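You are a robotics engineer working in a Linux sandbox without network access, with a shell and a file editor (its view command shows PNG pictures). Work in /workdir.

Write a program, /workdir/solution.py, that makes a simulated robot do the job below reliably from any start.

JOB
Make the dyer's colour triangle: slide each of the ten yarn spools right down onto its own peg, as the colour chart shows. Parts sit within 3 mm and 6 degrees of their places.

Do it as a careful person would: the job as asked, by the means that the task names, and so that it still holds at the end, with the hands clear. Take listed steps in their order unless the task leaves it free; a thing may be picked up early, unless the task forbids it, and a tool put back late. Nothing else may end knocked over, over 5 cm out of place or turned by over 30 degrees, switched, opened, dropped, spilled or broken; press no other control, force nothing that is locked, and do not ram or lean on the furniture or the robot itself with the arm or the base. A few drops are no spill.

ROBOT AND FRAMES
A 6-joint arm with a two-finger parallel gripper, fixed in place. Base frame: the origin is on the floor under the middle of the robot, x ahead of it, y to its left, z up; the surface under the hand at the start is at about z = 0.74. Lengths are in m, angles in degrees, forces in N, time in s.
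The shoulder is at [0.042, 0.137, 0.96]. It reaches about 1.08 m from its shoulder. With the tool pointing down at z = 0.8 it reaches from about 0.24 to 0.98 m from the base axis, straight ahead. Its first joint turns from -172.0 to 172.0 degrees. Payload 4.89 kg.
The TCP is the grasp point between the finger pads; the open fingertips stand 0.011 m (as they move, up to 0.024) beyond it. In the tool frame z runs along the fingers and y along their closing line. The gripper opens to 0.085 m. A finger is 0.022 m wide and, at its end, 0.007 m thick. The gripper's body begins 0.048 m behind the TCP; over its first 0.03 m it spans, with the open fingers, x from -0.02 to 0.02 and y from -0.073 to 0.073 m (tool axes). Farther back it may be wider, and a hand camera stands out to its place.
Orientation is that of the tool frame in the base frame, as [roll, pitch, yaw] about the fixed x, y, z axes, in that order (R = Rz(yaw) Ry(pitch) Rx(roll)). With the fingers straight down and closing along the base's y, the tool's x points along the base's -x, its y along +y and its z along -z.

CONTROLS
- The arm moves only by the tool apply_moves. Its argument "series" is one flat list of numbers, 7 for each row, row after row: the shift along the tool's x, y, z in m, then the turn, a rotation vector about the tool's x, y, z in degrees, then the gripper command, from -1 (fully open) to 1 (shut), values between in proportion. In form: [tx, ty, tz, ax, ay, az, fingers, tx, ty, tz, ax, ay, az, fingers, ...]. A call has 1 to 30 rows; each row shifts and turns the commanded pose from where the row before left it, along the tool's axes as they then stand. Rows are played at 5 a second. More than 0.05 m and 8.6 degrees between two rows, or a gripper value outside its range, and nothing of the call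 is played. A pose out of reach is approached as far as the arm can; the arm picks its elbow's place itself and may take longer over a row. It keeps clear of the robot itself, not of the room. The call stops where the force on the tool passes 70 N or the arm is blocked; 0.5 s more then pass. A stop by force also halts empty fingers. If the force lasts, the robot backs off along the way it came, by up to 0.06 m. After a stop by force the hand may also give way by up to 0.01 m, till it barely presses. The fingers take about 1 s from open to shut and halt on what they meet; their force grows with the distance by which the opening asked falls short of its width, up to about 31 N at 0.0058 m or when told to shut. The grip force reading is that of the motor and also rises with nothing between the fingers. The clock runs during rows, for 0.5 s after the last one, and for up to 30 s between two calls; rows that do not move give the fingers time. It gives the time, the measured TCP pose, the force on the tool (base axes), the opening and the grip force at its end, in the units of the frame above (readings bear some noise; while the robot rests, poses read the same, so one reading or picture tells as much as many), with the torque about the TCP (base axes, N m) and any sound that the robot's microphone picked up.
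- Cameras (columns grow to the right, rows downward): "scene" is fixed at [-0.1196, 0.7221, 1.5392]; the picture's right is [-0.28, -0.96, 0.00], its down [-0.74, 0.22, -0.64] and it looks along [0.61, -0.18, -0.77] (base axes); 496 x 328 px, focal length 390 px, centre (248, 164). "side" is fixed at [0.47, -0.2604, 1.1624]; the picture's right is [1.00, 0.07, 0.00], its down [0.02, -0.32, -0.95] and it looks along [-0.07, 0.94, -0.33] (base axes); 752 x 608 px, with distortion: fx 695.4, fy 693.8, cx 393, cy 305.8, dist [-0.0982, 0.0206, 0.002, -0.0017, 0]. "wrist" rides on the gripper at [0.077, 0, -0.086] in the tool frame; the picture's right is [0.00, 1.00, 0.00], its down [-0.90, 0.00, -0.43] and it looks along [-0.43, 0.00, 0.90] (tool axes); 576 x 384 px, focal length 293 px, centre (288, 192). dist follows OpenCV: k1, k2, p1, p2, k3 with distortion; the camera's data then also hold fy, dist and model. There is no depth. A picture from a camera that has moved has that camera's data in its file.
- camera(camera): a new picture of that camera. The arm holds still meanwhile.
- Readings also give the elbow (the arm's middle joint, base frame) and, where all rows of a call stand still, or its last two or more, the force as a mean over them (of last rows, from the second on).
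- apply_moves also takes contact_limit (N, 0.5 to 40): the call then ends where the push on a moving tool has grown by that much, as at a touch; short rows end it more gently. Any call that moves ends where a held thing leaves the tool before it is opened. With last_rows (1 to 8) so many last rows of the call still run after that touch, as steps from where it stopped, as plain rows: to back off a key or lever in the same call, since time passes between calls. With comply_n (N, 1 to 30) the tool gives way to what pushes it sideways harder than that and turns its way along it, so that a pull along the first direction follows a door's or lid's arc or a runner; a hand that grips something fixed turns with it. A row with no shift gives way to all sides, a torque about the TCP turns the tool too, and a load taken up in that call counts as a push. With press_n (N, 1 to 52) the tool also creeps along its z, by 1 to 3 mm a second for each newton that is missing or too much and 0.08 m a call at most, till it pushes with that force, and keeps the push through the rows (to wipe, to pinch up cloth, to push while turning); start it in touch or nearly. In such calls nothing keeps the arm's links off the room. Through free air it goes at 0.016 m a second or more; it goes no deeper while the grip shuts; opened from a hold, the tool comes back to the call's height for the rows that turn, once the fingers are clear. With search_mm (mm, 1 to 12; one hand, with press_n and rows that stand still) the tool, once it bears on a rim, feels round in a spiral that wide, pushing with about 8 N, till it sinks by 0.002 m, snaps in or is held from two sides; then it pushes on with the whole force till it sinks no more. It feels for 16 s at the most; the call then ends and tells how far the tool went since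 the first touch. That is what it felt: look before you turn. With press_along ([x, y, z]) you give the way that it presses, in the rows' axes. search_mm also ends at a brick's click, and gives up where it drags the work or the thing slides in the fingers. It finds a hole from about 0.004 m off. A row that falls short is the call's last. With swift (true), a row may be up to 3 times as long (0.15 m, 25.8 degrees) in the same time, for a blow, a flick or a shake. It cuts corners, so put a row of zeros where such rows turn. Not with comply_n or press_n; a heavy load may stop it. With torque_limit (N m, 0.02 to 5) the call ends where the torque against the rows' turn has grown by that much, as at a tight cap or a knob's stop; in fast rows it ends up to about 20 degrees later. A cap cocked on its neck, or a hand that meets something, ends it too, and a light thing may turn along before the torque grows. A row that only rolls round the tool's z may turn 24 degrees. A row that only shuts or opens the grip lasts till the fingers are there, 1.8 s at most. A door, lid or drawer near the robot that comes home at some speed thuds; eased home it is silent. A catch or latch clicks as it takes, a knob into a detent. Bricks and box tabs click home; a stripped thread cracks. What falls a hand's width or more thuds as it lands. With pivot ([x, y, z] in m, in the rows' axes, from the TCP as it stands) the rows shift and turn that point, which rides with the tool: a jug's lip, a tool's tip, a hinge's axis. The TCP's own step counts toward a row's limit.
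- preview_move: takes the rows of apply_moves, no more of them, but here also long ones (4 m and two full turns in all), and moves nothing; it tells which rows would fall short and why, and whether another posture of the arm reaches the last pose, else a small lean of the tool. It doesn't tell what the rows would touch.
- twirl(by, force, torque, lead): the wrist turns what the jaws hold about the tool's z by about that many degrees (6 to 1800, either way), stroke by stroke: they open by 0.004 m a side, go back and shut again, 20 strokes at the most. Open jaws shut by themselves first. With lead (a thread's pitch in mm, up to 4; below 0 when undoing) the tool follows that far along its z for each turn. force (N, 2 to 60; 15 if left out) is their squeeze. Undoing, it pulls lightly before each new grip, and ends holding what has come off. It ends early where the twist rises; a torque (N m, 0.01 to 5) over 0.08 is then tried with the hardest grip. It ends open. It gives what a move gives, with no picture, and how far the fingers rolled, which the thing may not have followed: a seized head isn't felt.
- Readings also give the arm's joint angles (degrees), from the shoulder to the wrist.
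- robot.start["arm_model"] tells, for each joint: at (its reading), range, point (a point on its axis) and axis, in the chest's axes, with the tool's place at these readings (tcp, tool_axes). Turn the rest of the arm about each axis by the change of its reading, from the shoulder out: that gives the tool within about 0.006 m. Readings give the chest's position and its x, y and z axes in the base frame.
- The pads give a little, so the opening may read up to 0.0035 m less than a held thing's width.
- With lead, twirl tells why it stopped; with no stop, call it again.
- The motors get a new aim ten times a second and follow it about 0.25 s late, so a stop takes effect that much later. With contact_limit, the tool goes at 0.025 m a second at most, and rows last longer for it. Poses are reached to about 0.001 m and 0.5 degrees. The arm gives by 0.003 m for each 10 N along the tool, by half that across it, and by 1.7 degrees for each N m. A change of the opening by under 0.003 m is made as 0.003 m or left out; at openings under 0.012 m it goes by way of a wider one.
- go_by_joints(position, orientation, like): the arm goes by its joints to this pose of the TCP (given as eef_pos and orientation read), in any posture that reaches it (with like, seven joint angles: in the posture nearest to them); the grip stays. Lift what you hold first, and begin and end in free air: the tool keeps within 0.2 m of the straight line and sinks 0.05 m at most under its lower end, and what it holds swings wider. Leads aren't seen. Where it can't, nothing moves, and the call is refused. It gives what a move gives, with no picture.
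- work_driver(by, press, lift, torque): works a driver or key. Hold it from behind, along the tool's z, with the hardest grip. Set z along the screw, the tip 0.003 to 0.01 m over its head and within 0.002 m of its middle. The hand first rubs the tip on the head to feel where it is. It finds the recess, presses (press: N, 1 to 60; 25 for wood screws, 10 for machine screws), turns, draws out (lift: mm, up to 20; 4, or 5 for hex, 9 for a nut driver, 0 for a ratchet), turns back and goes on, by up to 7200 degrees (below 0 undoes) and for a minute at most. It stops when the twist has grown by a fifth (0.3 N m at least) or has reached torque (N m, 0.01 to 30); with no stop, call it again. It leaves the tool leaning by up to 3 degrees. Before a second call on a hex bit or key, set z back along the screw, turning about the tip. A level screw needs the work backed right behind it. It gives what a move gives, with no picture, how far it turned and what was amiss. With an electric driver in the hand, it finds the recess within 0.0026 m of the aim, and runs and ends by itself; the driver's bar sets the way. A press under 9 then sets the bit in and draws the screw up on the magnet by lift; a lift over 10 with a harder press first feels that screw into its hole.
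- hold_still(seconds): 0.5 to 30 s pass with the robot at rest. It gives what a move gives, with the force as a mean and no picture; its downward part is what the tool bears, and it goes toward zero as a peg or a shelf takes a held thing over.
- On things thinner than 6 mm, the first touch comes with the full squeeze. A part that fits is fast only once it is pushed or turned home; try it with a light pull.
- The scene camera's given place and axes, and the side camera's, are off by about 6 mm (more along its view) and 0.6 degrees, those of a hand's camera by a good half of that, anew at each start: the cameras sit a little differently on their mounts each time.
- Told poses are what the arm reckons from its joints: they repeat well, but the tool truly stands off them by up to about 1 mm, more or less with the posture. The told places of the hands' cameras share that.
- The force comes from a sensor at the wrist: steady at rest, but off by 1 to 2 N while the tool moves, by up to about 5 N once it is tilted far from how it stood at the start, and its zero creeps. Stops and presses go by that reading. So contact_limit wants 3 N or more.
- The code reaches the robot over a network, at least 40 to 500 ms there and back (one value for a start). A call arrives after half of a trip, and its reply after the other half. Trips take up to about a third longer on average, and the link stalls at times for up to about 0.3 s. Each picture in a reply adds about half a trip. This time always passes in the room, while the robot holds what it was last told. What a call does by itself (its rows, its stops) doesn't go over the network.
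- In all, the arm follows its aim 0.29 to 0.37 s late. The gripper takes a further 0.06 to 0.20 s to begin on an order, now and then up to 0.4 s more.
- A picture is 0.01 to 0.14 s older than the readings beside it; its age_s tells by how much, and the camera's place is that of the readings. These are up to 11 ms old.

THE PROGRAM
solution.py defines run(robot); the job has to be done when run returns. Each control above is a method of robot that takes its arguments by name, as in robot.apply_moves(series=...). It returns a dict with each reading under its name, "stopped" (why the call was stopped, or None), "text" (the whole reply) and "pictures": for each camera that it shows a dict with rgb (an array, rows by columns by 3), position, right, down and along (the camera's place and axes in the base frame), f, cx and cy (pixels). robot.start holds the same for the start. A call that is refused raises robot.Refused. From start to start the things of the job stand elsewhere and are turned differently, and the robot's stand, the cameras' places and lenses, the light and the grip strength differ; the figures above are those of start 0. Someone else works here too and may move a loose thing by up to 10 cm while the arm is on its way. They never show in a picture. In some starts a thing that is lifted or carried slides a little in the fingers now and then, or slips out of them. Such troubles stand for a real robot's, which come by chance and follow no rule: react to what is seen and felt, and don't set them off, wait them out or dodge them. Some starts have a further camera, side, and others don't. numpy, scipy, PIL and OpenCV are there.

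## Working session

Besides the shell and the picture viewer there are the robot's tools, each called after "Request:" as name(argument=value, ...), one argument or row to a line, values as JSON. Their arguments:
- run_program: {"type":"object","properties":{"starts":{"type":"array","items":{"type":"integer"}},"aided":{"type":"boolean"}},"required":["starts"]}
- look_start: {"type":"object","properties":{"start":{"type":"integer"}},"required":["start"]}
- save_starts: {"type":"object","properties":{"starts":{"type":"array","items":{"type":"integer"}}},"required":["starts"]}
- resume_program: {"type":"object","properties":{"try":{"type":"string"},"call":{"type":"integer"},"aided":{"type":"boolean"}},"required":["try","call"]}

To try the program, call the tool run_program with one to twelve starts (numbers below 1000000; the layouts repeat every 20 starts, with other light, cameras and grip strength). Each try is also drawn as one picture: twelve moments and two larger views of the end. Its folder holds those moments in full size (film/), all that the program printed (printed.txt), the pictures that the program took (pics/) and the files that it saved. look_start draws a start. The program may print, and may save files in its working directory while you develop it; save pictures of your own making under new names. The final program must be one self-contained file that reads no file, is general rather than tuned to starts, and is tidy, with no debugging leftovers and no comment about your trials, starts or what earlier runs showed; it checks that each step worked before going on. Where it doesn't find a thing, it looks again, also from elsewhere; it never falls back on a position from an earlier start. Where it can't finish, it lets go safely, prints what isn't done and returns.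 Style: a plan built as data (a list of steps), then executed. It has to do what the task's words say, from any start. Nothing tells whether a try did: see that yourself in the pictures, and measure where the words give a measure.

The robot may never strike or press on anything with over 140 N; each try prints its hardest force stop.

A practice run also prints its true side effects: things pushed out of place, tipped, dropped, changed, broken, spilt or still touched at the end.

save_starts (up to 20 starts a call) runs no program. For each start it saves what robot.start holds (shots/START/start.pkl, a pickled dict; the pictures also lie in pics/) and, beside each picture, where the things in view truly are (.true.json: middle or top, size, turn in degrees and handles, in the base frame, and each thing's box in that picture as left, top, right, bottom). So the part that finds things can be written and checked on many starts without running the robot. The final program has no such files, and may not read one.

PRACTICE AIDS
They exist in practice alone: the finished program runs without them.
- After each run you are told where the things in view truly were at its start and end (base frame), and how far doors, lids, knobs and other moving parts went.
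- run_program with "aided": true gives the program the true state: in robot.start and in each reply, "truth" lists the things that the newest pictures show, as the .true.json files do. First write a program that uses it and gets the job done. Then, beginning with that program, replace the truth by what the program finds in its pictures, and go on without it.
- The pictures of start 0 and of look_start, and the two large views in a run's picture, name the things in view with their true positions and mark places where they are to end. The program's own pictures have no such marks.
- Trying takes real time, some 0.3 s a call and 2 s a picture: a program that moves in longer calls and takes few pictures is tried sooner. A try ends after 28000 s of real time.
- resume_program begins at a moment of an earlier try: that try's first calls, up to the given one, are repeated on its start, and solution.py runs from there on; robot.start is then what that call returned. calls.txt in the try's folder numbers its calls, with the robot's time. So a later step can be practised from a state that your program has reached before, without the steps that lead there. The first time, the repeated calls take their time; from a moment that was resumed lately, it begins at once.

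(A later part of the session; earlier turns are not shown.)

Request:
run_program(
  starts=[50001,57009,59017,563],
  aided=true,
)

```text
start 50001: the program ran to its end; ended at 321 s after 195 calls; force stops 0; side effects: none; picture: runs/024_start50001/film.png
truly, at the start (base frame, m): triangle peg board middle [0.43, 0.522, 0.776], turned -45.0 degrees; yellow yarn spool middle [0.587, 0.308, 0.772], turned 10.0 degrees; gold yarn spool middle [0.192, 0.664, 0.772], turned 149.0 degrees; green yarn spool middle [0.678, 0.37, 0.772], turned -65.0 degrees; orange yarn spool middle [0.375, 0.707, 0.772], turned -77.0 degrees; brown yarn spool middle [0.622, 0.45, 0.772], turned 174.0 degrees; teal yarn spool middle [0.283, 0.665, 0.772], turned -151.0 degrees; red yarn spool middle [0.506, 0.301, 0.772], turned -40.0 degrees; pink yarn spool middle [0.291, 0.78, 0.772], turned -105.0 degrees; purple yarn spool middle [0.209, 0.598, 0.772], turned 135.0 degrees; blue yarn spool middle [0.548, 0.373, 0.772], turned -47.0 degrees
truly, at the end (base frame, m): triangle peg board middle [0.431, 0.522, 0.776], turned -45.0 degrees; yellow yarn spool middle [0.492, 0.583, 0.79], turned 32.0 degrees; gold yarn spool middle [0.43, 0.567, 0.79], turned 127.0 degrees; green yarn spool middle [0.476, 0.522, 0.79], turned -46.0 degrees; orange yarn spool middle [0.369, 0.55, 0.79], turned -83.0 degrees; brown yarn spool middle [0.414, 0.506, 0.79], turned -171.0 degrees; teal yarn spool middle [0.459, 0.46, 0.79], turned -172.0 degrees; red yarn spool middle [0.307, 0.534, 0.79], turned -11.0 degrees; pink yarn spool middle [0.352, 0.489, 0.79], turned -121.0 degrees; purple yarn spool middle [0.397, 0.443, 0.79], turned 113.0 degrees; blue yarn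 spool middle [0.442, 0.398, 0.79], turned -40.0 degrees; black work board middle [0.428, 0.52, 0.744], turned -45.0 degrees; standing colour chart middle [0.619, 0.71, 0.873], turned -45.0 degrees
[195] All ten spools sit on their pegs.

start 57009: the program ran to its end; ended at 298 s after 211 calls; force stops 0; side effects: none; picture: runs/024_start57009/film.png
truly, at the start (base frame, m): triangle peg board middle [0.466, 0.487, 0.776], turned -45.0 degrees; yellow yarn spool middle [0.629, 0.24, 0.772], turned -3.0 degrees; gold yarn spool middle [0.219, 0.651, 0.772], turned 172.0 degrees; green yarn spool middle [0.704, 0.322, 0.772], turned 71.0 degrees; orange yarn spool middle [0.386, 0.701, 0.772], turned -137.0 degrees; brown yarn spool middle [0.68, 0.376, 0.772], turned -148.0 degrees; teal yarn spool middle [0.318, 0.629, 0.772], turned -151.0 degrees; red yarn spool middle [0.568, 0.269, 0.772], turned -111.0 degrees; pink yarn spool middle [0.336, 0.732, 0.772], turned -161.0 degrees; purple yarn spool middle [0.244, 0.562, 0.772], turned 135.0 degrees; blue yarn spool middle [0.608, 0.339, 0.772], turned 34.0 degrees; black work board middle [0.463, 0.484, 0.744], turned -45.0 degrees
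truly, at the end (base frame, m): triangle peg board middle [0.466, 0.487, 0.776], turned -45.0 degrees; yellow yarn spool middle [0.527, 0.547, 0.79], turned 13.0 degrees; gold yarn spool middle [0.465, 0.531, 0.79], turned 150.0 degrees; green yarn spool middle [0.511, 0.486, 0.79], turned 94.0 degrees; orange yarn spool middle [0.404, 0.514, 0.79], turned -176.0 degrees; brown yarn spool middle [0.449, 0.469, 0.79], turned -133.0 degrees; teal yarn spool middle [0.494, 0.425, 0.79], turned -174.0 degrees; red yarn spool middle [0.342, 0.498, 0.79], turned -58.0 degrees; pink yarn spool middle [0.387, 0.453, 0.79], turned -176.0 degrees; purple yarn spool middle [0.432, 0.408, 0.79], turned 112.0 degrees; blue yarn spool middle [0.478, 0.363, 0.79], turned 37.0 degrees; black work board middle [0.463, 0.484, 0.744], turned -45.0 degrees; standing colour chart middle [0.654, 0.675, 0.873], turned -45.0 degrees
[58] place green: the green spool was not between the fingers
[134] place red: the red spool left the fingers
[211] All ten spools sit on their pegs.

start 59017: the program ran to its end; ended at 221 s after 189 calls; force stops 0; side effects: none; picture: runs/024_start59017/film.png
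truly, at the start (base frame, m): triangle peg board middle [0.572, 0.381, 0.776], turned -45.0 degrees; yellow yarn spool middle [0.735, 0.134, 0.772], turned -3.0 degrees; gold yarn spool middle [0.3, 0.529, 0.772], turned 120.0 degrees; green yarn spool middle [0.78, 0.206, 0.772], turned -123.0 degrees; orange yarn spool middle [0.505, 0.594, 0.772], turned 141.0 degrees; brown yarn spool middle [0.782, 0.331, 0.772], turned -124.0 degrees; teal yarn spool middle [0.408, 0.491, 0.772], turned -73.0 degrees; red yarn spool middle [0.647, 0.159, 0.772], turned -40.0 degrees; pink yarn spool middle [0.372, 0.602, 0.772], turned 156.0 degrees; purple yarn spool middle [0.35, 0.456, 0.772], turned 135.0 degrees; blue yarn spool middle [0.711, 0.218, 0.772], turned 84.0 degrees
truly, at the end (base frame, m): triangle peg board middle [0.572, 0.381, 0.776], turned -45.0 degrees; yellow yarn spool middle [0.633, 0.443, 0.79], turned 22.0 degrees; gold yarn spool middle [0.572, 0.426, 0.79], turned 97.0 degrees; green yarn spool middle [0.617, 0.381, 0.79], turned -107.0 degrees; orange yarn spool middle [0.51, 0.41, 0.79], turned 130.0 degrees; brown yarn spool middle [0.555, 0.364, 0.79], turned -112.0 degrees; teal yarn spool middle [0.601, 0.319, 0.79], turned -94.0 degrees; red yarn spool middle [0.448, 0.393, 0.79], turned -6.0 degrees; pink yarn spool middle [0.494, 0.348, 0.79], turned 134.0 degrees; purple yarn spool middle [0.539, 0.303, 0.79], turned 111.0 degrees; blue yarn spool middle [0.584, 0.258, 0.79], turned 91.0 degrees; black work board middle [0.569, 0.378, 0.744], turned -45.0 degrees; standing colour chart middle [0.76, 0.569, 0.873], turned -45.0 degrees
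[189] All ten spools sit on their pegs.

start 563: the program ran to its end; ended at 273 s after 215 calls; force stops 0; side effects: none; picture: runs/024_start563/film.png
truly, at the start (base frame, m): triangle peg board middle [0.624, 0.015, 0.776], turned -90.0 degrees; yellow yarn spool middle [0.566, -0.255, 0.772], turned 64.0 degrees; gold yarn spool middle [0.541, 0.394, 0.756], turned 179.0 degrees; green yarn spool middle [0.692, -0.264, 0.772], turned 38.0 degrees; orange yarn spool middle [0.715, 0.222, 0.772], turned -143.0 degrees; brown yarn spool middle [0.712, -0.194, 0.772], turned 42.0 degrees; teal yarn spool middle [0.597, 0.214, 0.772], turned -19.0 degrees; red yarn spool middle [0.52, -0.195, 0.772], turned -85.0 degrees; pink yarn spool middle [0.64, 0.3, 0.772], turned -51.0 degrees; purple yarn spool middle [0.52, 0.225, 0.772], turned 90.0 degrees; blue yarn spool middle [0.605, -0.173, 0.772], turned -158.0 degrees; black work board middle [0.62, 0.015, 0.744], turned -90.0 degrees; standing colour chart middle [0.89, 0.015, 0.873], turned -90.0 degrees
truly, at the end (base frame, m): triangle peg board middle [0.624, 0.015, 0.776], turned -90.0 degrees; yellow yarn spool middle [0.711, 0.015, 0.79], turned 78.0 degrees; gold yarn spool middle [0.655, 0.048, 0.79], turned 58.0 degrees; green yarn spool middle [0.655, -0.017, 0.79], turned 57.0 degrees; orange yarn spool middle [0.6, 0.079, 0.79], turned -143.0 degrees; brown yarn spool middle [0.6, 0.015, 0.79], turned 59.0 degrees; teal yarn spool middle [0.6, -0.049, 0.79], turned -46.0 degrees; red yarn spool middle [0.544, 0.111, 0.79], turned -53.0 degrees; pink yarn spool middle [0.544, 0.047, 0.79], turned -71.0 degrees; purple yarn spool middle [0.545, -0.017, 0.79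], turned 65.0 degrees; blue yarn spool middle [0.544, -0.081, 0.79], turned -151.0 degrees; black work board middle [0.62, 0.015, 0.744], turned -90.0 degrees; standing colour chart middle [0.89, 0.015, 0.873], turned -90.0 degrees
[215] All ten spools sit on their pegs.
```

```bash
cd /workdir && python3 tmp/bias.py | grep "^024" | cut -c1-140; for d in runs/024_*; do echo $d $(grep correct_aim $d/log.txt | awk '{print $3}'); grep -c "unmoved False\|stands False\|measure_held (False" $d/log.txt; done
```

```text
024_start50001  F [-0.02  0.15] sd [0.23 0.39] off [0.17 0.4 ] sd [0.24 0.29] drift [0.3 0. ] bad 0 two 1
024_start563    F [-0.09  0.13] sd [0.51 0.34] off [ 0.01 -0.08] sd [0.16 0.26] drift [-0.4  0.1] bad 0 two 0
024_start57009  F [0.16 0.13] sd [0.25 0.47] off [0.34 0.43] sd [0.21 0.16] drift [ 0.  -0.3] bad 0 two 0
024_start59017  F [-0.07  0.08] sd [0.28 0.3 ] off [-0.38 -0.28] sd [0.25 0.12] drift [0.3 0.1] bad 0 two 1
runs/024_start50001 0.0 0.1 0.3 0.3 0.7 0.6 0.4 0.2 0.2 0.5
0
runs/024_start563 0.2 0.0 -0.1 0.0 0.1 0.0 -0.0 -0.1 -0.0 0.0
0
runs/024_start57009 0.1 0.3 0.5 0.6 0.5 0.7 0.6 0.6 0.4 0.3
0
runs/024_start59017 -0.3 -0.3 -0.3 -0.2 -0.2 -0.4 -0.6 -0.5 -0.4 -0.5
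0
```

```bash
cd /workdir && cat build.sh && ./build.sh final && cmp solution.py src/main.py && wc -l solution.py && sed -n 1,420p solution.py
```

```text
#!/bin/bash
cd /workdir
if [ "$1" = final ]; then cp src/main.py solution.py; else cat src/main.py src/debug.py $1 > solution.py; fi
python3 -c "import solution" && wc -l solution.py
1442 solution.py
1442 solution.py
"""Slides ten yarn spools onto the pegs of the dyer's colour triangle."""
from collections import Counter
from dataclasses import dataclass, replace
from functools import cache, cached_property
from itertools import islice, product

import cv2
import numpy as np
from scipy.optimize import least_squares, minimize
from scipy.spatial.transform import Rotation

# ---------------------------------------------------------------- the things

CHART = (("yellow",), ("gold", "green"), ("orange", "brown", "teal"), ("red", "pink", "purple", "blue"))
# colour: hue, its tolerance (degrees), least and greatest saturation
YARN = {"yellow": (54, 12, .52, 2), "gold": (35, 8, .58, 2), "green": (105, 25, .28, 2), "orange": (15, 9, .57, 2),
        "brown": (24, 8, .24, .57), "teal": (180, 22, .28, 2), "red": (359, 9, .45, 2), "pink": (335, 14, .36, 2),
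        "purple": (271, 20, .27, 2), "blue": (231, 18, .36, 2)}
COLOURS = list(YARN)

TABLE_Z, MAT_THICKNESS, BOARD_THICKNESS = 0.74, 0.009, 0.018
MAT_OUTLINE = np.array([[-.34, -.16], [.34, -.16], [.34, .16], [-.34, .16]])
BOARD_OUTLINE = np.array([[-.1495, -.0985], [.1495, -.0985], [.1495, -.0693], [.0249, .1472], [-.0249, .1472],
                          [-.1495, -.0693]])
PEG_PITCH, PEG_RADIUS, PEG_HEIGHT = 0.064, 0.004, 0.036
SPOOL_RADIUS, SPOOL_END_RADIUS, SPOOL_LENGTH = 0.0166, 0.015, 0.046
BORE_RADIUS, CORE_RADIUS, CORE_EDGE_RADIUS = 0.0043, 0.0053, 0.00585
RINGED, RING_RADIUS = ("yellow", "red", "blue"), 0.018      # rings printed round the corner pegs
CHART_WIDTH, CHART_HEIGHT, CHART_LEAN = 0.42, 0.268, np.radians(27)
LATTICE = {colour: np.array([k - row / 2, (2 - row) * 3 ** .5 / 2])
           for row, colours in enumerate(CHART) for k, colour in enumerate(colours)}

UP = np.array([0., 0., 1.])


def unit(v):
    return v / np.maximum(np.linalg.norm(v, axis=-1, keepdims=True), 1e-12)


def wrap(degrees):
    return (degrees + 180) % 360 - 180


def bearing(v):
    return np.degrees(np.arctan2(v[1], v[0]))


def level(degrees):
    return np.array([np.cos(np.radians(degrees)), np.sin(np.radians(degrees)), 0.])


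def circle(axis, count):
    """Unit vectors all round an axis."""
    first = unit(np.cross(axis, np.eye(3)[np.argmin(np.abs(axis))]))
    angles = np.linspace(0, 2 * np.pi, count, endpoint=False)[:, None]
    return np.cos(angles) * first + np.sin(angles) * np.cross(axis, first)


@dataclass(frozen=True)
class Frame:
    """The place of a thing that stands level."""
    x: float
    y: float
    z: float
    yaw: float

    @property
    def origin(self):
        return np.array([self.x, self.y, self.z])

    @property
    def axes(self):
        return np.array([level(self.yaw), level(self.yaw + 90), UP])

    def to_base(self, points):
        points = np.asarray(points, float)
        return points @ self.axes[:points.shape[-1]] + self.origin

    def to_local(self, points):
        return (points - self.origin) @ self.axes.T


def peg_foot(board, colour):
    return board.to_base(LATTICE[colour] * PEG_PITCH)


def chart_disc(colour):
    """The middle of a colour's disc, from the middle of the chart's front foot."""
    across, up = LATTICE[colour] * [.0755, .0704] + [0, .136]
    return np.array([across, up * np.sin(CHART_LEAN), up * np.cos(CHART_LEAN)])


def outside(outline, points):
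    """How far points lie outside a convex, anticlockwise outline."""
    along = unit(np.roll(outline, -1, 0) - outline)
    normals = np.c_[along[:, 1], -along[:, 0]]
    return (points[..., :2] @ normals.T - (normals * outline).sum(1)).max(-1)


@dataclass(frozen=True)
class Spool:
    centre: np.ndarray
    axis: np.ndarray

    @property
    def top(self):
        return self.centre + self.axis * SPOOL_LENGTH / 2

    @property
    def foot(self):
        return self.centre - self.axis * SPOOL_LENGTH / 2

    @property
    def upright(self):
        return self.axis[2] > .995

    def hull(self):
        round_ = circle(self.axis, 20)
        rings = ((-.5, SPOOL_END_RADIUS), (-.38, SPOOL_RADIUS), (.38, SPOOL_RADIUS), (.5, SPOOL_END_RADIUS))
        return np.vstack([self.centre + self.axis * SPOOL_LENGTH * at + round_ * radius for at, radius in rings])


def standing(foot):
    return Spool(foot + UP * SPOOL_LENGTH / 2, UP)


# ---------------------------------------------------------------- pictures

FINGER_ROW = 212    # rows of the wrist picture above this one never show the fingers


def camera_turn(picture):
    return Rotation.from_matrix(np.array([picture[key] for key in ("right", "down", "along")]).T)


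class View:
    """A picture with its camera; trim corrects the camera's seat (shift, turn), white its colour cast."""

    def __init__(self, picture, trim=np.zeros(6), white=np.ones(3)):
        self.picture = picture
        self.rgb = np.asarray(picture["rgb"], np.float32)
        self.white = np.float32(white)
        self.focal = picture["f"]
        self.middle = np.array([picture["cx"], picture["cy"]]) - .5
        self.seat(trim)

    def seat(self, trim):
        told = camera_turn(self.picture)
        self.origin = np.asarray(self.picture["position"]) + told.apply(trim[:3])
        self.axes = (told * Rotation.from_rotvec(trim[3:])).as_matrix()

    def project(self, points):
        local = (points - self.origin) @ self.axes
        return self.middle + self.focal * local[..., :2] / np.maximum(local[..., 2:], 1e-3)

    def ray(self, pixels):
        flat = (np.asarray(pixels) - self.middle) / self.focal
        return unit(np.concatenate([flat, np.ones_like(flat[..., :1])], -1) @ self.axes.T)

    def on_level(self, pixels, z):
        ray = self.ray(pixels)
        return self.origin + ray * (z - self.origin[2]) / np.minimum(ray[..., 2:], -1e-3)

    def scale(self, point):
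        """Pixels to the metre at a point."""
        return self.focal / max((point - self.origin) @ self.axes[:, 2], 1e-3)

    def shows(self, pixels, margin=0, last_row=None):
        rows, columns = self.rgb.shape[:2]
        u, v = pixels[..., 0], pixels[..., 1]
        return (u >= margin) & (u <= columns - 1 - margin) & (v >= margin) & (v <= (last_row or rows - 1) - margin)

    def silhouette(self, points, grow=0):
        mask = np.zeros(self.rgb.shape[:2], np.uint8)
        hull = cv2.convexHull(np.int32(np.clip(self.project(points), -4000, 4000) * 16))
        cv2.fillConvexPoly(mask, hull, 1, shift=4)
        return (cv2.dilate(mask, np.ones((2 * grow + 1,) * 2)) if grow else mask) > 0

    def plan(self, image, grid, z):
        """The image as it falls on a level grid of points, and where the grid is in view."""
        pixels = self.project(np.dstack([grid, np.full(grid.shape[:2], z)]))
        return sample(image, np.clip(pixels, -9, 9999)), self.shows(pixels)

    @cached_property
    def pale(self):
        """The weakest channel: high on white and cream, low on yarn and on the mat."""
        return self.rgb.min(2)

    @cached_property
    def hsv(self):
        return cv2.cvtColor(cv2.GaussianBlur(self.rgb, (0, 0), .9) / self.white, cv2.COLOR_RGB2HSV)

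    @cached_property
    def labels(self):
        """For each pixel the number of its yarn colour, or -1."""
        hue, saturation, value = cv2.split(self.hsv)
        glare = np.clip((value - 195) / 30, 0, 1) * (saturation > .4) * (hue < 75)  # makes warm yarn paler and yellower
        hue, saturation = hue * (1 - .07 * glare), saturation + .1 * glare
        shaded_brown = (value < 40) & (np.abs(hue - 26) < 8)
        saturation = np.where(shaded_brown, np.minimum(saturation, .5), saturation)
        misfit = np.array([np.where((saturation > least) & (saturation < most), np.abs(wrap(hue - own)) / span, 9)
                           for own, span, least, most in YARN.values()])
        return np.where((misfit.min(0) < 1) & (value > 12), misfit.argmin(0), -1)

    def dyed(self, colour):
        return np.float32(self.labels == COLOURS.index(colour))


def sample(image, pixels):
    pixels = np.float32(pixels)
    grid = pixels if pixels.ndim == 3 else pixels[None]
    values = cv2.remap(np.float32(image), grid, None, cv2.INTER_LINEAR, borderMode=cv2.BORDER_REPLICATE)
    return values if pixels.ndim == 3 else values[0]


def square_grid(middle, half, cell):
    steps = np.arange(-half, half + cell / 2, cell)
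    return np.dstack(np.meshgrid(middle[0] + steps, middle[1] + steps))


def find_along(image, pixels, normals, reach, ridge=False):
    """Where along each normal the image rises most steeply (or has a ridge): offset in pixels, strength."""
    offsets = np.arange(-reach - 2, reach + 2.01, .5)
    profile = sample(image, pixels[:, None] + normals[:, None] * offsets[:, None])
    signal = (profile - profile.min(1, keepdims=True))[:, 1:-1] if ridge else profile[:, 2:] - profile[:, :-2]
    best = 3 + np.argmax(signal[:, 3:-3], 1)
    rows, near = np.arange(len(best))[:, None], best[:, None] + np.arange(-3, 4)
    peak = signal[rows[:, 0], best]
    weight = np.maximum(signal[rows, near] - (.6 if ridge else .3) * peak[:, None], 1e-6)
    return (weight * offsets[1:-1][near]).sum(1) / weight.sum(1), peak


def image_normals(view, points, tangents, inner):
    """Pixels of contour points and their normals, which point away from the inner point."""
    pixels = view.project(points)
    along = unit(view.project(points + 1e-4 * tangents) - pixels)
    normals = np.c_[along[:, 1], -along[:, 0]]
    return pixels, normals * np.sign(((pixels - view.project(inner)) * normals).sum(1))[:, None]


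# ---------------------------------------------------------------- finding the board, the mat and the chart

def match_outline(view, outline, z, middle, half, cell, yaws, sign=1, inner_band=1.):
    """For each yaw the best (score, frame) of an outline that is paler (sign -1: darker) than its surroundings."""
    grid = square_grid(middle, half, cell)
    plan, shown = view.plan(np.log(cv2.GaussianBlur(view.pale, (0, 0), .8) + 15), grid, z)
    plan = np.where(shown, plan, plan[shown].mean() if shown.any() else 0).astype(np.float32)
    patch = square_grid((0, 0), cell * np.ceil((np.linalg.norm(outline, axis=1).max() + .03) / cell), cell)
    matches = []
    for yaw in yaws:
        beyond = outside(outline, patch @ Frame(0, 0, 0, yaw).axes[:2, :2].T)
        inner, outer = (beyond < 0) & (beyond > -inner_band), (beyond >= 0) & (beyond < .025)
        step = np.float32(inner / inner.sum() - outer / outer.sum()) * sign / 2
        mean, contrast = cv2.filter2D(plan, -1, np.abs(step)), cv2.filter2D(plan, -1, step)
        score = contrast / np.sqrt(np.maximum(cv2.filter2D(plan ** 2, -1, np.abs(step)) - mean ** 2, 0) + .02)
        best = np.unravel_index(np.argmax(score * shown), score.shape)
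        matches.append((float(score[best]), Frame(*grid[best], z, yaw)))
    return matches


def board_guesses(view, z, middle, half, cell):
    """Likely places of the board, best first: its outline, with red and yellow at their corners."""
    guesses = []
    near = {colour: cv2.dilate(view.dyed(colour), np.ones((7, 7))) for colour in ("red", "yellow")}
    for score, board in match_outline(view, BOARD_OUTLINE, z, middle, half, cell, range(0, 360, 4)):
        for colour, image in near.items():
            ring = peg_foot(board, colour) + .013 * circle(UP, 8)
            score += .12 * sample(image, view.project(ring)).mean()
        guesses.append((score, board))
    return sorted(guesses, key=lambda guess: -guess[0])


def find_mat(view, board):
    def best(cell, yaws):
        return max(match_outline(view, MAT_OUTLINE, board.z - BOARD_THICKNESS, board.origin, .55, cell, yaws, -1, .03),
                   key=lambda match: match[0])
    return best(.003, best(.006, range(0, 180, 4))[1].yaw + np.arange(-3, 3.1, .75))[1]


def find_chart(view, board, table_z):
    """The standing chart, by its ten discs: (how many of them were matched, frame)."""
    cell = .005
    grid = square_grid(board.origin, .6, cell)
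    plans = {}
    for colour in COLOURS:
        plan, shown = view.plan(view.dyed(colour), grid, table_z + chart_disc(colour)[2])
        plans[colour] = cv2.GaussianBlur(plan * shown, (0, 0), 2)
    matches = []
    for yaw in range(0, 360, 2):
        score = 0
        for colour, plan in plans.items():
            shift = Frame(0, 0, 0, yaw).to_base(chart_disc(colour))[:2] / cell
            score = score + cv2.warpAffine(plan, np.c_[np.eye(2), -shift], plan.shape)
        best = np.unravel_index(np.argmax(score), score.shape)
        matches.append((float(score[best]), Frame(*grid[best], table_z, yaw)))
    return max(matches, key=lambda match: match[0])


def white_of(view, board):
    """The colour cast, from the grey mat round the board."""
    ring = np.vstack([board.to_base(np.linspace(a, b, 30) * grown) for grown in (1.15, 1.25, 1.35)
                      for a, b in zip(BOARD_OUTLINE, np.roll(BOARD_OUTLINE, -1, 0))])
    pixels = view.project(ring - UP * BOARD_THICKNESS)
    colours = sample(cv2.blur(view.rgb, (5, 5)), pixels)[view.shows(pixels)]
    grey = colours[(colours.min(1) > .75 * colours.max(1)) & (colours.min(1) > 25) & (colours.max(1) < 150)]
    return np.median(grey / grey.mean(1, keepdims=True), 0) if len(grey) > 30 else view.white


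# ---------------------------------------------------------------- measuring the board

RIM_BIAS, PEG_BIAS = .5, -.4    # pixels by which white spreads over its dark neighbours


def peg_contour(view, foot):
    round_ = circle(UP, 12)
    towards = (view.origin - foot) * [1, 1, 0]
    facing = round_ @ towards > PEG_RADIUS
    points = [foot + round_ * PEG_RADIUS + np.where(facing, 0, PEG_HEIGHT - .002)[:, None] * UP]
    tangents = [np.cross(UP, round_)]
    if np.linalg.norm(towards) > 5 * PEG_RADIUS:
        heights = np.linspace(.2, .8, 4)[:, None] * PEG_HEIGHT * UP
        for side in (-1, 1):
            points.append(foot + heights + side * PEG_RADIUS * np.cross(UP, unit(towards)))
            tangents.append(np.tile(UP, (4, 1)))
    return np.vstack(points), np.vstack(tangents), foot + UP * PEG_HEIGHT / 2


def rim_contour(view, board):
    """The stretches of the board's upper rim whose side face is hidden from the camera."""
    corners = board.to_base(BOARD_OUTLINE)
    points, tangents = [], []
    for start, end in zip(corners, np.roll(corners, -1, 0)):
        along, length = unit(end - start), np.linalg.norm(end - start)
        if (view.origin - start) @ np.cross(along, UP) < .01:
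            steps = np.linspace(.009, length - .009, max(3, int(length / .01)))[:, None]
            points.append(start + steps * along)
            tangents.append(np.tile(along, (len(steps), 1)))
    return np.vstack(points), np.vstack(tangents), board.origin


class BoardEdges:
    """The board's rim and pegs, matched with the edges of one picture."""

    def __init__(self, view, board, hidden, reach):
        contours = [rim_contour(view, board)] + [peg_contour(view, peg_foot(board, colour)) for colour in COLOURS]
        points = np.vstack([contour[0] for contour in contours])
        pixels, normals = (np.vstack(part) for part in zip(*(image_normals(view, *contour) for contour in contours)))
        on_rim = np.arange(len(points)) < len(contours[0][0])
        sought = view.shows(pixels, 4, FINGER_ROW + 4) & (sample(hidden, pixels) == 0)
        paler = np.where(on_rim[:, None], -normals, normals)
        offset, slope = find_along(view.rgb[..., 2], pixels, paler, reach)
        found = pixels + offset[:, None] * paler - np.where(on_rim, RIM_BIAS, PEG_BIAS)[:, None] * normals
        good = sought & (slope > 10)
        self.view, self.sought = view, int(sought.sum())
        self.points, self.found, self.normals = board.to_local(points[good]), found[good], normals[good]

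    def errors(self, board):
        return ((self.found - self.view.project(board.to_base(self.points))) * self.normals).sum(1)

    def agreement(self, board):
        return (np.abs(self.errors(board)) < 1).sum() / max(self.sought, 10)


def shifted(board, change):
    return Frame(board.x + change[0], board.y + change[1], board.z + change[2], board.yaw + change[3] / .003)


def fit_board(view, board, hidden, reaches=(5, 3, 2), z_weight=3000):
    """Refines the board's place in one picture: (frame, share of its edges that agree)."""
    height = board.z
    for reach in reaches:
        edges = BoardEdges(view, board, hidden, reach)

        def errors(change):
            moved = shifted(board, change)
            return np.r_[edges.errors(moved), change * 300, (moved.z - height) * z_weight]
        fit = least_squares(errors, np.zeros(4), x_scale=.001, loss="soft_l1" if reach > 3 else "cauchy", f_scale=.5)
        board = shifted(board, fit.x)
    return board, BoardEdges(view, board, hidden, 2).agreement(board)


def fit_trim(sightings, board_z):
    """The wrist camera's true seat from (view, board, hidden) seen from several sides:
    (trim, board, the largest disagreement between the views)."""
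    edges = [BoardEdges(view, board, hidden, 2) for view, board, hidden in sightings]
    first = sightings[0][1]

    def errors(q):
        parts = [q[:3] / .006, q[3:6] / .007, [(first.z + q[8] - board_z) / .002], q[10:] / .0006]
        for k, matched in enumerate(edges):
            matched.view.seat(q[:6])
            misses = matched.errors(shifted(first, q[6:10] + q[10 + 4 * k:14 + 4 * k]))
            parts.append(misses / (1 + misses ** 2) ** .25 / .5)
        return np.concatenate(parts)
    q = least_squares(errors, np.zeros(10 + 4 * len(edges)), x_scale=.001).x
    return q[:6], shifted(first, q[6:10]), np.abs(q[10:]).max()


# ---------------------------------------------------------------- finding and measuring spools

def centre_core(view, top):
    """Refines the middle of an upright spool's core at the given height; None if it is no clean circle."""
    round_ = circle(UP, 24)
    for _ in range(3):
        scale = view.scale(top)
        pixels, normals = image_normals(view, top + round_ * CORE_RADIUS, np.cross(UP, round_), top)
        offset, contrast = find_along(view.pale, pixels, normals, max(1, round(.002 * scale)), ridge=True)
        radial = ((view.on_level(pixels + offset[:, None] * normals, top[2]) - top) * round_).sum(1)
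        terms = np.c_[round_[:, :2], np.ones(len(round_))]
        fit = np.linalg.lstsq(terms, radial, rcond=None)[0]
        top = top + np.r_[fit[:2], 0]
    clean = np.median(np.abs(radial - terms @ fit)) < max(.0004, .3 / scale) and np.percentile(contrast, 20) > 6
    return top if clean and .75 < fit[2] / CORE_RADIUS < 1.25 else None


def yarn_colour(view, spool):
    """The colour of the yarn round a spool's core, or None."""
    face = np.vstack([spool.top + radius * circle(spool.axis, 24) for radius in (.009, .011, .013)])
    pixels = view.project(face)
    if view.shows(pixels).mean() < .7:
```

```bash
cd /workdir && sed -n 420,900p solution.py
```

```text
    if view.shows(pixels).mean() < .7:
        return None
    u, v = np.int32(np.round(pixels[view.shows(pixels)])).T
    if ((view.labels[v, u] >= 0) | (view.hsv[v, u, 1] > .45) & (view.hsv[v, u, 2] > 100)).mean() < .6:
        return None
    votes = np.bincount(view.labels[v, u] + 1, minlength=len(COLOURS) + 1)[1:] / len(u)
    body = view.labels[view.silhouette(spool.hull())]
    votes = (votes + .02) * (np.bincount(body + 1, minlength=len(COLOURS) + 1)[1:] / max(len(body), 1))
    return COLOURS[int(np.argmax(votes))]


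def find_cores(view, heights):
    """Upright spools by their dark bore in a cream core: a list of (score, colour, middle of the top)."""
    cores = []
    for z in heights:
        above = view.origin[2] - z
        cell = .0008
        grid = square_grid(view.on_level(view.middle, z), np.clip(1.3 * above, .05, .48), cell)
        plan, shown = view.plan(view.pale, grid, z)
        radius = np.linalg.norm(square_grid((0, 0), 12 * cell, cell), axis=2)
        blur = np.hypot(.0008, 1.1 * above / view.focal)
        pattern = np.float32(np.exp(-.5 * ((radius - CORE_RADIUS) / blur) ** 2) + .2 * (radius > CORE_RADIUS))
        score = np.pad(cv2.matchTemplate(plan, pattern, cv2.TM_CCOEFF_NORMED), 12) * shown
        for peak in zip(*np.nonzero((score > .45) & (score == cv2.dilate(score, np.ones((15, 15)))))):
            top = np.r_[grid[peak], z]
            colour = yarn_colour(view, standing(top - UP * SPOOL_LENGTH))
            top = centre_core(view, top) if colour else None
            if top is not None and view.shows(view.project(top), CORE_RADIUS * view.scale(top)):
                cores.append((float(score[peak]), colour, top))
    return sorted(cores, key=lambda core: -core[0])


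def yarn_patches(view, colour, unknown, z):
    """Patches of a yarn colour that are about as large as a spool: their middles at the given height."""
    mask = cv2.morphologyEx(np.uint8(view.dyed(colour) * ~unknown), cv2.MORPH_OPEN, np.ones((4, 4)))
    mask = cv2.morphologyEx(mask, cv2.MORPH_CLOSE, np.ones((5, 5)))
    count, _, boxes, middles = cv2.connectedComponentsWithStats(mask)
    patches = []
    for k in range(1, count):
        point = view.on_level(middles[k], z)
        area = boxes[k, cv2.CC_STAT_AREA] / view.scale(point) ** 2 * (view.ray(middles[k]) @ view.axes[:, 2])
        if .2 < area / (2 * SPOOL_RADIUS * SPOOL_LENGTH) < 2:
            patches.append(point)
    return patches


class Outline:
    """Compares a spool's silhouette with the yarn that one picture shows round a point."""

    def __init__(self, view, colour, unknown, point):
        half = int(.05 * view.scale(point))
        self.view, self.corner = view, np.round(view.project(point)) - half
        window = square_grid((half, half), half, 1) + self.corner
        dyed = cv2.morphologyEx(view.dyed(colour), cv2.MORPH_CLOSE, np.ones((3, 3)))
        dyed = sample(cv2.morphologyEx(dyed, cv2.MORPH_OPEN, np.ones((3, 3))), window)
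        self.known = view.shows(window) & (sample(unknown, window) == 0)
        self.yarn = dyed * self.known

    def cover(self, points):
        mask = np.zeros(self.yarn.shape, np.uint8)
        corners = np.clip(self.view.project(points) - self.corner, -2000, 2000)
        return cv2.fillConvexPoly(mask, cv2.convexHull(np.int32(corners * 16)), 255, cv2.LINE_AA, 4) / np.float32(255)

    def overlap(self, spool):
        near_end = spool.top if (self.view.origin - spool.centre) @ spool.axis > 0 else spool.foot
        counted = self.known * (1 - self.cover(near_end + circle(spool.axis, 10) * 1.3 * CORE_RADIUS))
        model = self.cover(spool.hull()) * counted
        both = (model * self.yarn).sum()
        return both / (model.sum() + (self.yarn * counted).sum() - both + 1)


def fit_outlines(outlines, guesses, build, steps):
    """The spool, built from its parameters, that covers the yarn best: (spool, overlap)."""
    def misfit(q):
        spool = build(q)
        return 1 - np.mean([outline.overlap(spool) for outline in outlines])

    def refine(q):
        simplex = q + np.vstack([np.zeros(len(q)), np.diag(steps)])
        return minimize(misfit, q, method="Nelder-Mead", options={"initial_simplex": simplex, "maxfev": 45 * len(q)})
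    best = refine(min(map(refine, sorted(np.array(guesses), key=misfit)[:3]), key=lambda fit: fit.fun).x)
    return build(best.x), 1 - best.fun


def loose_spool(q):
    """A spool from its middle, the bearing of its axis and the axis's rise."""
    axis = level(q[3]) * np.cos(np.radians(q[4])) + UP * np.sin(np.radians(q[4]))
    return Spool(np.array(q[:3]), axis if axis[2] >= 0 else -axis)


def gripped_spool(q):
    """A spool in the tool's frame from its middle and its swing between the pads."""
    return Spool(np.array(q[:3]), np.array([np.sin(q[3] / .03), 0, -np.cos(q[3] / .03)]))


def slide_to_core(view, pose, held):
    """A held spool, slid in the fingers to where the picture shows its pale core between bore and yarn."""
    shifts = np.array(list(product([0], np.arange(-.003, .0031, .0003), np.arange(-.012, .0121, .0005))))
    rings = (held.top + shifts[:, None] + circle(held.axis, 24) * radius for radius in (.0034, .0051, .007))
    bore, core, yarn = (sample(view.pale, view.project(pose.to_base(ring))) for ring in rings)
    return replace(held, centre=held.centre + shifts[np.argmax(np.median(core - np.maximum(bore, yarn), 1))])


def fit_gripped(view, pose, held):
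    """Refines a spool under the hand by both edges of its core, whose size tells the distance, and by its lower rim:
    (spool in the tool's frame, whether the core was clear, whether the rim was)."""
    q = first = np.r_[held.centre, .03 * np.arctan2(held.axis[0], -held.axis[2]), 0]    # last: the blur's spread
    for reach in (4, 3, 2):
        spool = pose.carry(gripped_spool(q))
        core_round, rim_round = circle(spool.axis, 32), circle(spool.axis, 72)
        rim_round = rim_round[rim_round @ pose.axes[:, 0] > .7]
        points = np.vstack([spool.top + core_round * BORE_RADIUS, spool.top + core_round * CORE_EDGE_RADIUS,
                            spool.foot + rim_round * SPOOL_END_RADIUS])
        edge = np.repeat([0, 1, 2], [len(core_round), len(core_round), len(rim_round)])
        on_core = edge < 2
        tangents = np.cross(spool.axis, np.vstack([core_round, core_round, rim_round]))
        pixels, normals = image_normals(view, points, tangents, spool.top)
        normals[edge == 1] *= -1
        offset, slope = find_along(view.pale, pixels, normals, reach)
        found, sharp = pixels + offset[:, None] * normals, slope > np.where(on_core, 4, 12)
        local = (points - pose.position) @ pose.axes

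        def errors(new, old=q):
            turn = Rotation.from_rotvec([0, (old[3] - new[3]) / .03, 0])
            moved = pose.to_base(turn.apply(local - old[:3]) + new[:3])
            misses = (((found - view.project(moved)) * normals).sum(1) + 1000 * new[4] * on_core) * sharp
            return np.r_[misses * np.where(on_core, .7, .3), (new - first) * [100, 50, 50, 300, 500]]
        q = least_squares(errors, q, x_scale=.001, loss="soft_l1", f_scale=.3).x
        close = sharp & (np.abs(errors(q)[:-5]) < .45)
    return gripped_spool(q), close[on_core].mean() > .7, close[~on_core].sum() >= 7


# ---------------------------------------------------------------- the arm

FULL_OPENING = 0.085
SLACKS = (0.019, 0.011, 0.007)  # by which the open fingers may be wider than the spool, roomiest first
CAMERA = np.array([.077, 0, -.086])
GRIP_DEPTH = 0.011              # of the TCP under an upright spool's top
TILT_RANGE = (-42, 54)          # beyond these the hand's cameras come too near the table


class Trouble(Exception):
    """A step did not work out; it may be tried again after a fresh look."""


@dataclass(frozen=True)
class Pose:
    """The tool points down; its camera looks towards heading, and tilt leans the wrist that way."""
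    position: np.ndarray
    heading: float
    tilt: float = 0.

    @property
    def axes(self):
        return Rotation.from_euler("ZY", [self.heading, self.tilt + 180], degrees=True).as_matrix()

    def to_base(self, points):
        return points @ self.axes.T + self.position

    def carry(self, held):
        return Spool(self.to_base(held.centre), self.axes @ held.axis)

    def take(self, spool):
        """A spool in the tool's frame."""
        axis = spool.axis @ self.axes
        return Spool((spool.centre - self.position) @ self.axes, axis if axis[2] < 0 else -axis)

    def raised(self, by):
        return replace(self, position=self.position + UP * by)


def posed(local, target, heading, tilt=0.):
    """The pose that brings a point of the tool's frame to the target."""
    return Pose(target - Pose(target, heading, tilt).axes @ local, heading, tilt)


def viewpoint(target, heading, distance, slant, tilt=0.):
    """The pose from which the wrist camera sees the target, slant degrees off the tool's axis."""
    ray = np.array([-np.sin(np.radians(slant)), 0, np.cos(np.radians(slant))])
    return posed(CAMERA + ray * distance, target, heading, tilt)


def tilt_to_stand(held):
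    return float(np.degrees(np.arctan2(held.axis[0], -held.axis[2])))


def by_its_ends(held):
    return abs(held.axis[1]) > .7


def grip_width(held):
    return SPOOL_LENGTH if by_its_ends(held) else 2 * SPOOL_RADIUS


def breadth(held):
    """What a spool takes up along the fingers' closing line before they square it."""
    askew = min(1., abs(held.axis[1]))
    return 2 * SPOOL_RADIUS * np.sqrt(1 - askew ** 2) + SPOOL_LENGTH * askew


def resting(held):
    """How a held spool is put down: (the hand's tilt, whether the spool then stands upright)."""
    if by_its_ends(held):
        return 0., False
    tilt = tilt_to_stand(held)
    lean = np.clip(tilt, *TILT_RANGE)
    fingertips = posed(held.foot, np.zeros(3), 0, lean).to_base(hand_points(grip_width(held)))[:, 2].min()
    if abs(tilt - lean) <= 4 and (fingertips > 0 or abs(tilt) < 20):
        return lean, True
    return np.clip(tilt - 90 * np.sign(tilt), *TILT_RANGE), False


def between(start, end, step, turn):
    """Poses from start to end; the heading turns the way that keeps the last joint off its stops."""
    outwards = bearing(start.position)
    swing = wrap(bearing(end.position) - outwards)
    swing += wrap(end.heading - bearing(end.position)) - wrap(start.heading - outwards)
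    lean = end.tilt - start.tilt
    count = int(np.ceil(max(1, np.linalg.norm(end.position - start.position) / step, np.hypot(swing, lean) / turn)))
    return [Pose(start.position + (end.position - start.position) * share, start.heading + swing * share,
                 start.tilt + lean * share) for share in np.arange(1, count + 1) / count]


def box_edges(low, high):
    counts = np.int32(np.ceil(np.abs(np.subtract(high, low)) / .012)) + 1
    index = np.indices(counts).reshape(3, -1).T
    index = index[((index == 0) | (index == counts - 1)).sum(1) >= 2]
    return low + index / (counts - 1) * np.subtract(high, low)


@cache
def hand_points(opening):
    """Points on the edges of the fingers, the gripper and its cameras, in the tool's frame."""
    inner, tip = opening / 2, .024 - .013 * (opening / FULL_OPENING) ** 2
    finger = np.vstack([box_edges((-.011, inner, tip - .038), (.011, inner + .008, tip)),
                        box_edges((-.007, inner, tip - .038), (.007, inner + .014, tip - .008)),
                        box_edges((-.018, inner, -.06), (.018, inner + .03, tip - .04))])
    return np.vstack([finger, finger * [1, -1, 1],
                      box_edges((-.02, -.073, -.09), (.02, .073, -.048)),
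                      box_edges((-.04, -.04, -.19), (.04, .04, -.08)),
                      box_edges((.066, -.02, -.118), (.106, .02, -.078)),
                      box_edges((-.062, -.025, -.118), (-.033, .025, -.079))])


def wrist_points(pose):
    """Middles of the wrist's housings."""
    middle = pose.to_base(np.array([0, 0, -.242]))
    reach = middle[:2] - [.06, 0]
    side = level(bearing(reach) + 90 - np.degrees(np.arcsin(min(1, .137 / np.linalg.norm(reach)))))
    second = middle + .1 * unit(np.cross(side, pose.axes[:, 2]))
    return np.array([middle, second, second - .065 * side, second - .13 * side])


class Arm:
    """Moves the tool between poses and keeps track of the pose that was last commanded."""

    def __init__(self, robot):
        self.robot, self.opening = robot, FULL_OPENING
        self.read(robot.start)
        self.aim = self.pose
        picture = robot.start["pictures"]["wrist"]
        to_camera = camera_turn(picture).inv()
        self.mount_turn, self.mount_shift = to_camera * self.turn, to_camera.apply(self.position - picture["position"])

    def read(self, reading):
        self.reading, self.position = reading, np.array(reading["eef_pos"], float)
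        self.turn = Rotation.from_euler("xyz", reading["orientation"], degrees=True)

    def picture(self):
        """A wrist picture; its camera's place also tells where the tool has settled."""
        picture = self.robot.camera(camera="wrist")["pictures"]["wrist"]
        turn = camera_turn(picture)
        self.turn, self.position = turn * self.mount_turn, picture["position"] + turn.apply(self.mount_shift)
        return picture

    @property
    def pose(self):
        _, across, along = self.turn.as_matrix().T
        heading = bearing(across) - 90
        return Pose(self.position, wrap(heading), np.degrees(np.arctan2(-along @ level(heading), -along[2])))

    def path(self, stops, step=.045, turn=8.):
        poses = [self.aim]
        for stop in stops:
            poses += between(poses[-1], stop, step, turn)
        return poses

    def rows(self, poses):
        grip = 1 - 2 * self.opening / FULL_OPENING
        return [[*(new.position - old.position) @ old.axes,
                 *Rotation.from_matrix(old.axes.T @ new.axes).as_rotvec(degrees=True), grip]
                for old, new in zip(poses, poses[1:])]

    def reaches(self, stops):
        try:
            reply = self.robot.preview_move(series=np.ravel(self.rows(self.path(stops, .25, 40.))).tolist())
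        except self.robot.Refused:
            return False
        return "short" not in reply["text"]

    def play(self, rows, goal, **guards):
        """Plays rows; the aim is then the goal, drawn a little towards the reading, or the reading if far off."""
        self.read(self.robot.apply_moves(series=np.ravel(rows).tolist(), **guards))
        now = self.pose
        miss, twist, lean = now.position - goal.position, wrap(now.heading - goal.heading), now.tilt - goal.tilt
        arrived = np.linalg.norm(miss) < .003 and max(abs(twist), abs(lean)) < 1.5
        share = np.where(np.abs(miss) < .0015, .2, 1.)
        turn_share = .2 if max(abs(twist), abs(lean)) < .7 else 1.
        self.aim = Pose(goal.position + miss * share, goal.heading + twist * turn_share, goal.tilt + lean * turn_share)
        return arrived and not self.reading["stopped"]

    def go(self, *stops, step=.045, **guards):
        """Moves through the stops; False if the arm was stopped or fell short."""
        poses = self.path(stops, step)
        for first in range(0, len(poses) - 1, 30):
            part = poses[first:first + 31]
            if not self.play(self.rows(part), part[-1], **guards):
                return False
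        return True

    def set_fingers(self, opening):
        self.opening = opening
        self.play(self.rows([self.aim, self.aim]), self.aim)

    def feel_in(self):
        """Feels round under a light push until what the tool holds sinks in."""
        down = (-UP @ self.aim.axes).tolist()
        self.play(self.rows([self.aim] * 6), self.aim, press_n=9, search_mm=4, press_along=down)

    def holds(self, held):
        return self.opening == 0 and abs(self.reading["grip_width"] - grip_width(held) + .001) < .0065


# ---------------------------------------------------------------- what stands where

class World:
    def __init__(self):
        self.board = self.mat = self.chart = None
        self.spools = {}        # colour: where it was last seen, unless it is in the hand

    @property
    def levels(self):
        """Heights of the board, the mat and the table."""
        return self.board.z - np.cumsum([0, BOARD_THICKNESS, MAT_THICKNESS])

    def floor(self, point):
        if outside(BOARD_OUTLINE, self.board.to_local(point)) < .004:
            return self.levels[0]
        return self.levels[1 if outside(MAT_OUTLINE, self.mat.to_local(point)) < .002 else 2]

    def floor_gap(self, points):
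        gaps = [points[:, 2] - self.levels[2]]
        for frame, outline in ((self.board, BOARD_OUTLINE), (self.mat, MAT_OUTLINE)):
            local = frame.to_local(points)
            gaps.append(np.maximum(outside(outline, local), local[:, 2]))
        return np.min(gaps)

    def gap(self, points, ignore=None):
        """The least distance of the points from the pegs, the spools and the chart."""
        bodies = [(peg_foot(self.board, colour), UP, PEG_RADIUS, PEG_HEIGHT) for colour in COLOURS]
        bodies += [(spool.centre, spool.axis, SPOOL_RADIUS, SPOOL_LENGTH / 2)
                   for colour, spool in self.spools.items() if colour != ignore]
        middles, axes, radii, halves = (np.array(part) for part in zip(*bodies))
        offsets = points[:, None] - middles
        along = (offsets * axes).sum(2)
        across = np.sqrt(np.maximum((offsets ** 2).sum(2) - along ** 2, 0))
        gap = np.maximum(across - radii, np.abs(along) - halves).min()
        if self.chart:
            x, y, z = self.chart.to_local(points).T
            face = z * np.sin(CHART_LEAN) - y * np.cos(CHART_LEAN)
            gap = min(gap, np.max([face, np.abs(x) - CHART_WIDTH / 2, z - CHART_HEIGHT], 0).min() - .002)
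        return gap

    def room(self, pose, opening, ignore=None, held=None):
        """The least distance of the hand, the wrist and a held spool from things; negative if under a surface."""
        hand, wrist = pose.to_base(hand_points(opening)), wrist_points(pose)
        if self.floor_gap(hand) < .0015 or self.floor_gap(wrist) < .075:
            return -1.
        if held:
            hand = np.vstack([hand, pose.carry(held).hull()])
        return min(self.gap(hand, ignore), self.gap(wrist, ignore) - .065)

    def seated(self, colour):
        spool = self.spools.get(colour)
        return bool(spool and spool.upright and np.linalg.norm(spool.foot - peg_foot(self.board, colour)) < .0025)

    def in_way(self, colour):
        """The other spools that stand or lie where this colour has to go."""
        foot = peg_foot(self.board, colour)
        return [other for other, spool in self.spools.items()
                if other != colour and np.linalg.norm((spool.hull() - foot)[:, :2], axis=1).min() < SPOOL_RADIUS + .012]

    def neighbours(self, colour):
        """The spools close to this one, nearest first."""
        centre = self.spools[colour].centre
        distances = {other: np.linalg.norm(spool.centre - centre) for other, spool in self.spools.items()}
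        return [other for other in sorted(distances, key=distances.get) if other != colour and distances[other] < .075]

    def hidden(self, view, but=None):
        """The part of a picture that known spools take up."""
        mask = np.zeros(view.pale.shape, bool)
        for colour, spool in self.spools.items():
            if colour != but and view.shows(view.project(spool.centre), -60):
                mask |= view.silhouette(spool.hull(), 3)
        return mask

    def lookalikes(self, view, colour):
        """The part of a picture where this colour may be hidden or may be something other than its spool."""
        mask = self.hidden(view, colour) & (view.labels != COLOURS.index(colour))
        for name in COLOURS:
            foot = peg_foot(self.board, name)
            mask |= view.silhouette(np.vstack([foot + UP * z + PEG_RADIUS * circle(UP, 8) for z in (0, PEG_HEIGHT)]), 1)
        if colour in RINGED:
            mask |= view.silhouette(peg_foot(self.board, colour) + RING_RADIUS * circle(UP, 16), 2)
        if self.chart:
            face = self.chart.to_base(chart_disc(colour))
            normal = self.chart.to_base([0, -np.cos(CHART_LEAN), np.sin(CHART_LEAN)]) - self.chart.origin
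            mask |= view.silhouette(face + .036 * circle(normal, 12))
        return mask

    def note_cores(self, view, skip=None):
        """Enters the upright spools that a picture shows and returns their colours."""
        seen = set()
        for _, colour, top in find_cores(view, self.levels[:2] + SPOOL_LENGTH):
            pixel = view.project(top)
            printed = np.linalg.norm(view.on_level(pixel, self.board.z) - peg_foot(self.board, colour)) < .008
            if colour in seen or colour == skip or (printed and colour in RINGED):
                continue
            tops = [view.on_level(pixel, z + SPOOL_LENGTH) for z in self.levels]
            top = min(tops, key=lambda top: abs(top[2] - SPOOL_LENGTH - self.floor(top)))
            self.spools[colour] = standing(top - UP * SPOOL_LENGTH)
            seen.add(colour)
        return seen


# ---------------------------------------------------------------- the job

class Dyer:
    def __init__(self, robot):
        self.robot, self.arm, self.world = robot, Arm(robot), World()
        self.trim, self.white = np.zeros(6), np.array([1.05, 1., .95])
        self.holding = self.held = None     # the colour in the hand, and that spool in the tool's frame
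        self.failed_grasps = []
        self.aim_offset = 0.                # how much farther along the heading the pegs prove to be than they look

    # ---- looking and moving

    def look(self):
        return View(self.arm.picture(), self.trim, self.white)

    def go(self, *stops, **options):
        arrived = self.arm.go(*stops, **options)
        self.check_grip()
        if not arrived:
            raise Trouble(f"the arm did not arrive ({self.arm.reading['stopped'] or 'it fell short'})")

    def check_grip(self):
        if self.holding and not self.arm.holds(self.held):
            colour, self.holding, self.held = self.holding, None, None
            raise Trouble(f"the {colour} spool left the fingers")

    def room(self, pose, ignore=None):
        opening = grip_width(self.held) if self.holding else self.arm.opening
        return self.world.room(pose, opening, ignore, self.held)

    def route(self, goal):
        """Stops that lead to the goal: up, across and down, as low as is clear; None if none is."""
        start = self.arm.aim
        lowest = max(min(start.position[2], goal.position[2]), self.world.board.z + .096)
        for height in lowest + np.array([0, .04, .08, .14, .22]):
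            ends = [pose.raised(max(0, height - pose.position[2])) for pose in (start, goal)]
            if all(self.room(pose) > .008 for pose in ends[:1] + between(*ends, .025, 12.)):
                stops = [stop for stop, pose in zip(ends, (start, goal)) if stop.position[2] > pose.position[2] + 1e-4]
                return stops + [goal]
        return None

    def travel(self, goals, then=lambda goal: []):
        """Goes to the first goal that has a clear route and, with the stops after it, is in reach; settles there."""
        for goal in goals:
            stops = self.route(goal)
            if stops and self.arm.reaches(stops + then(goal)):
```

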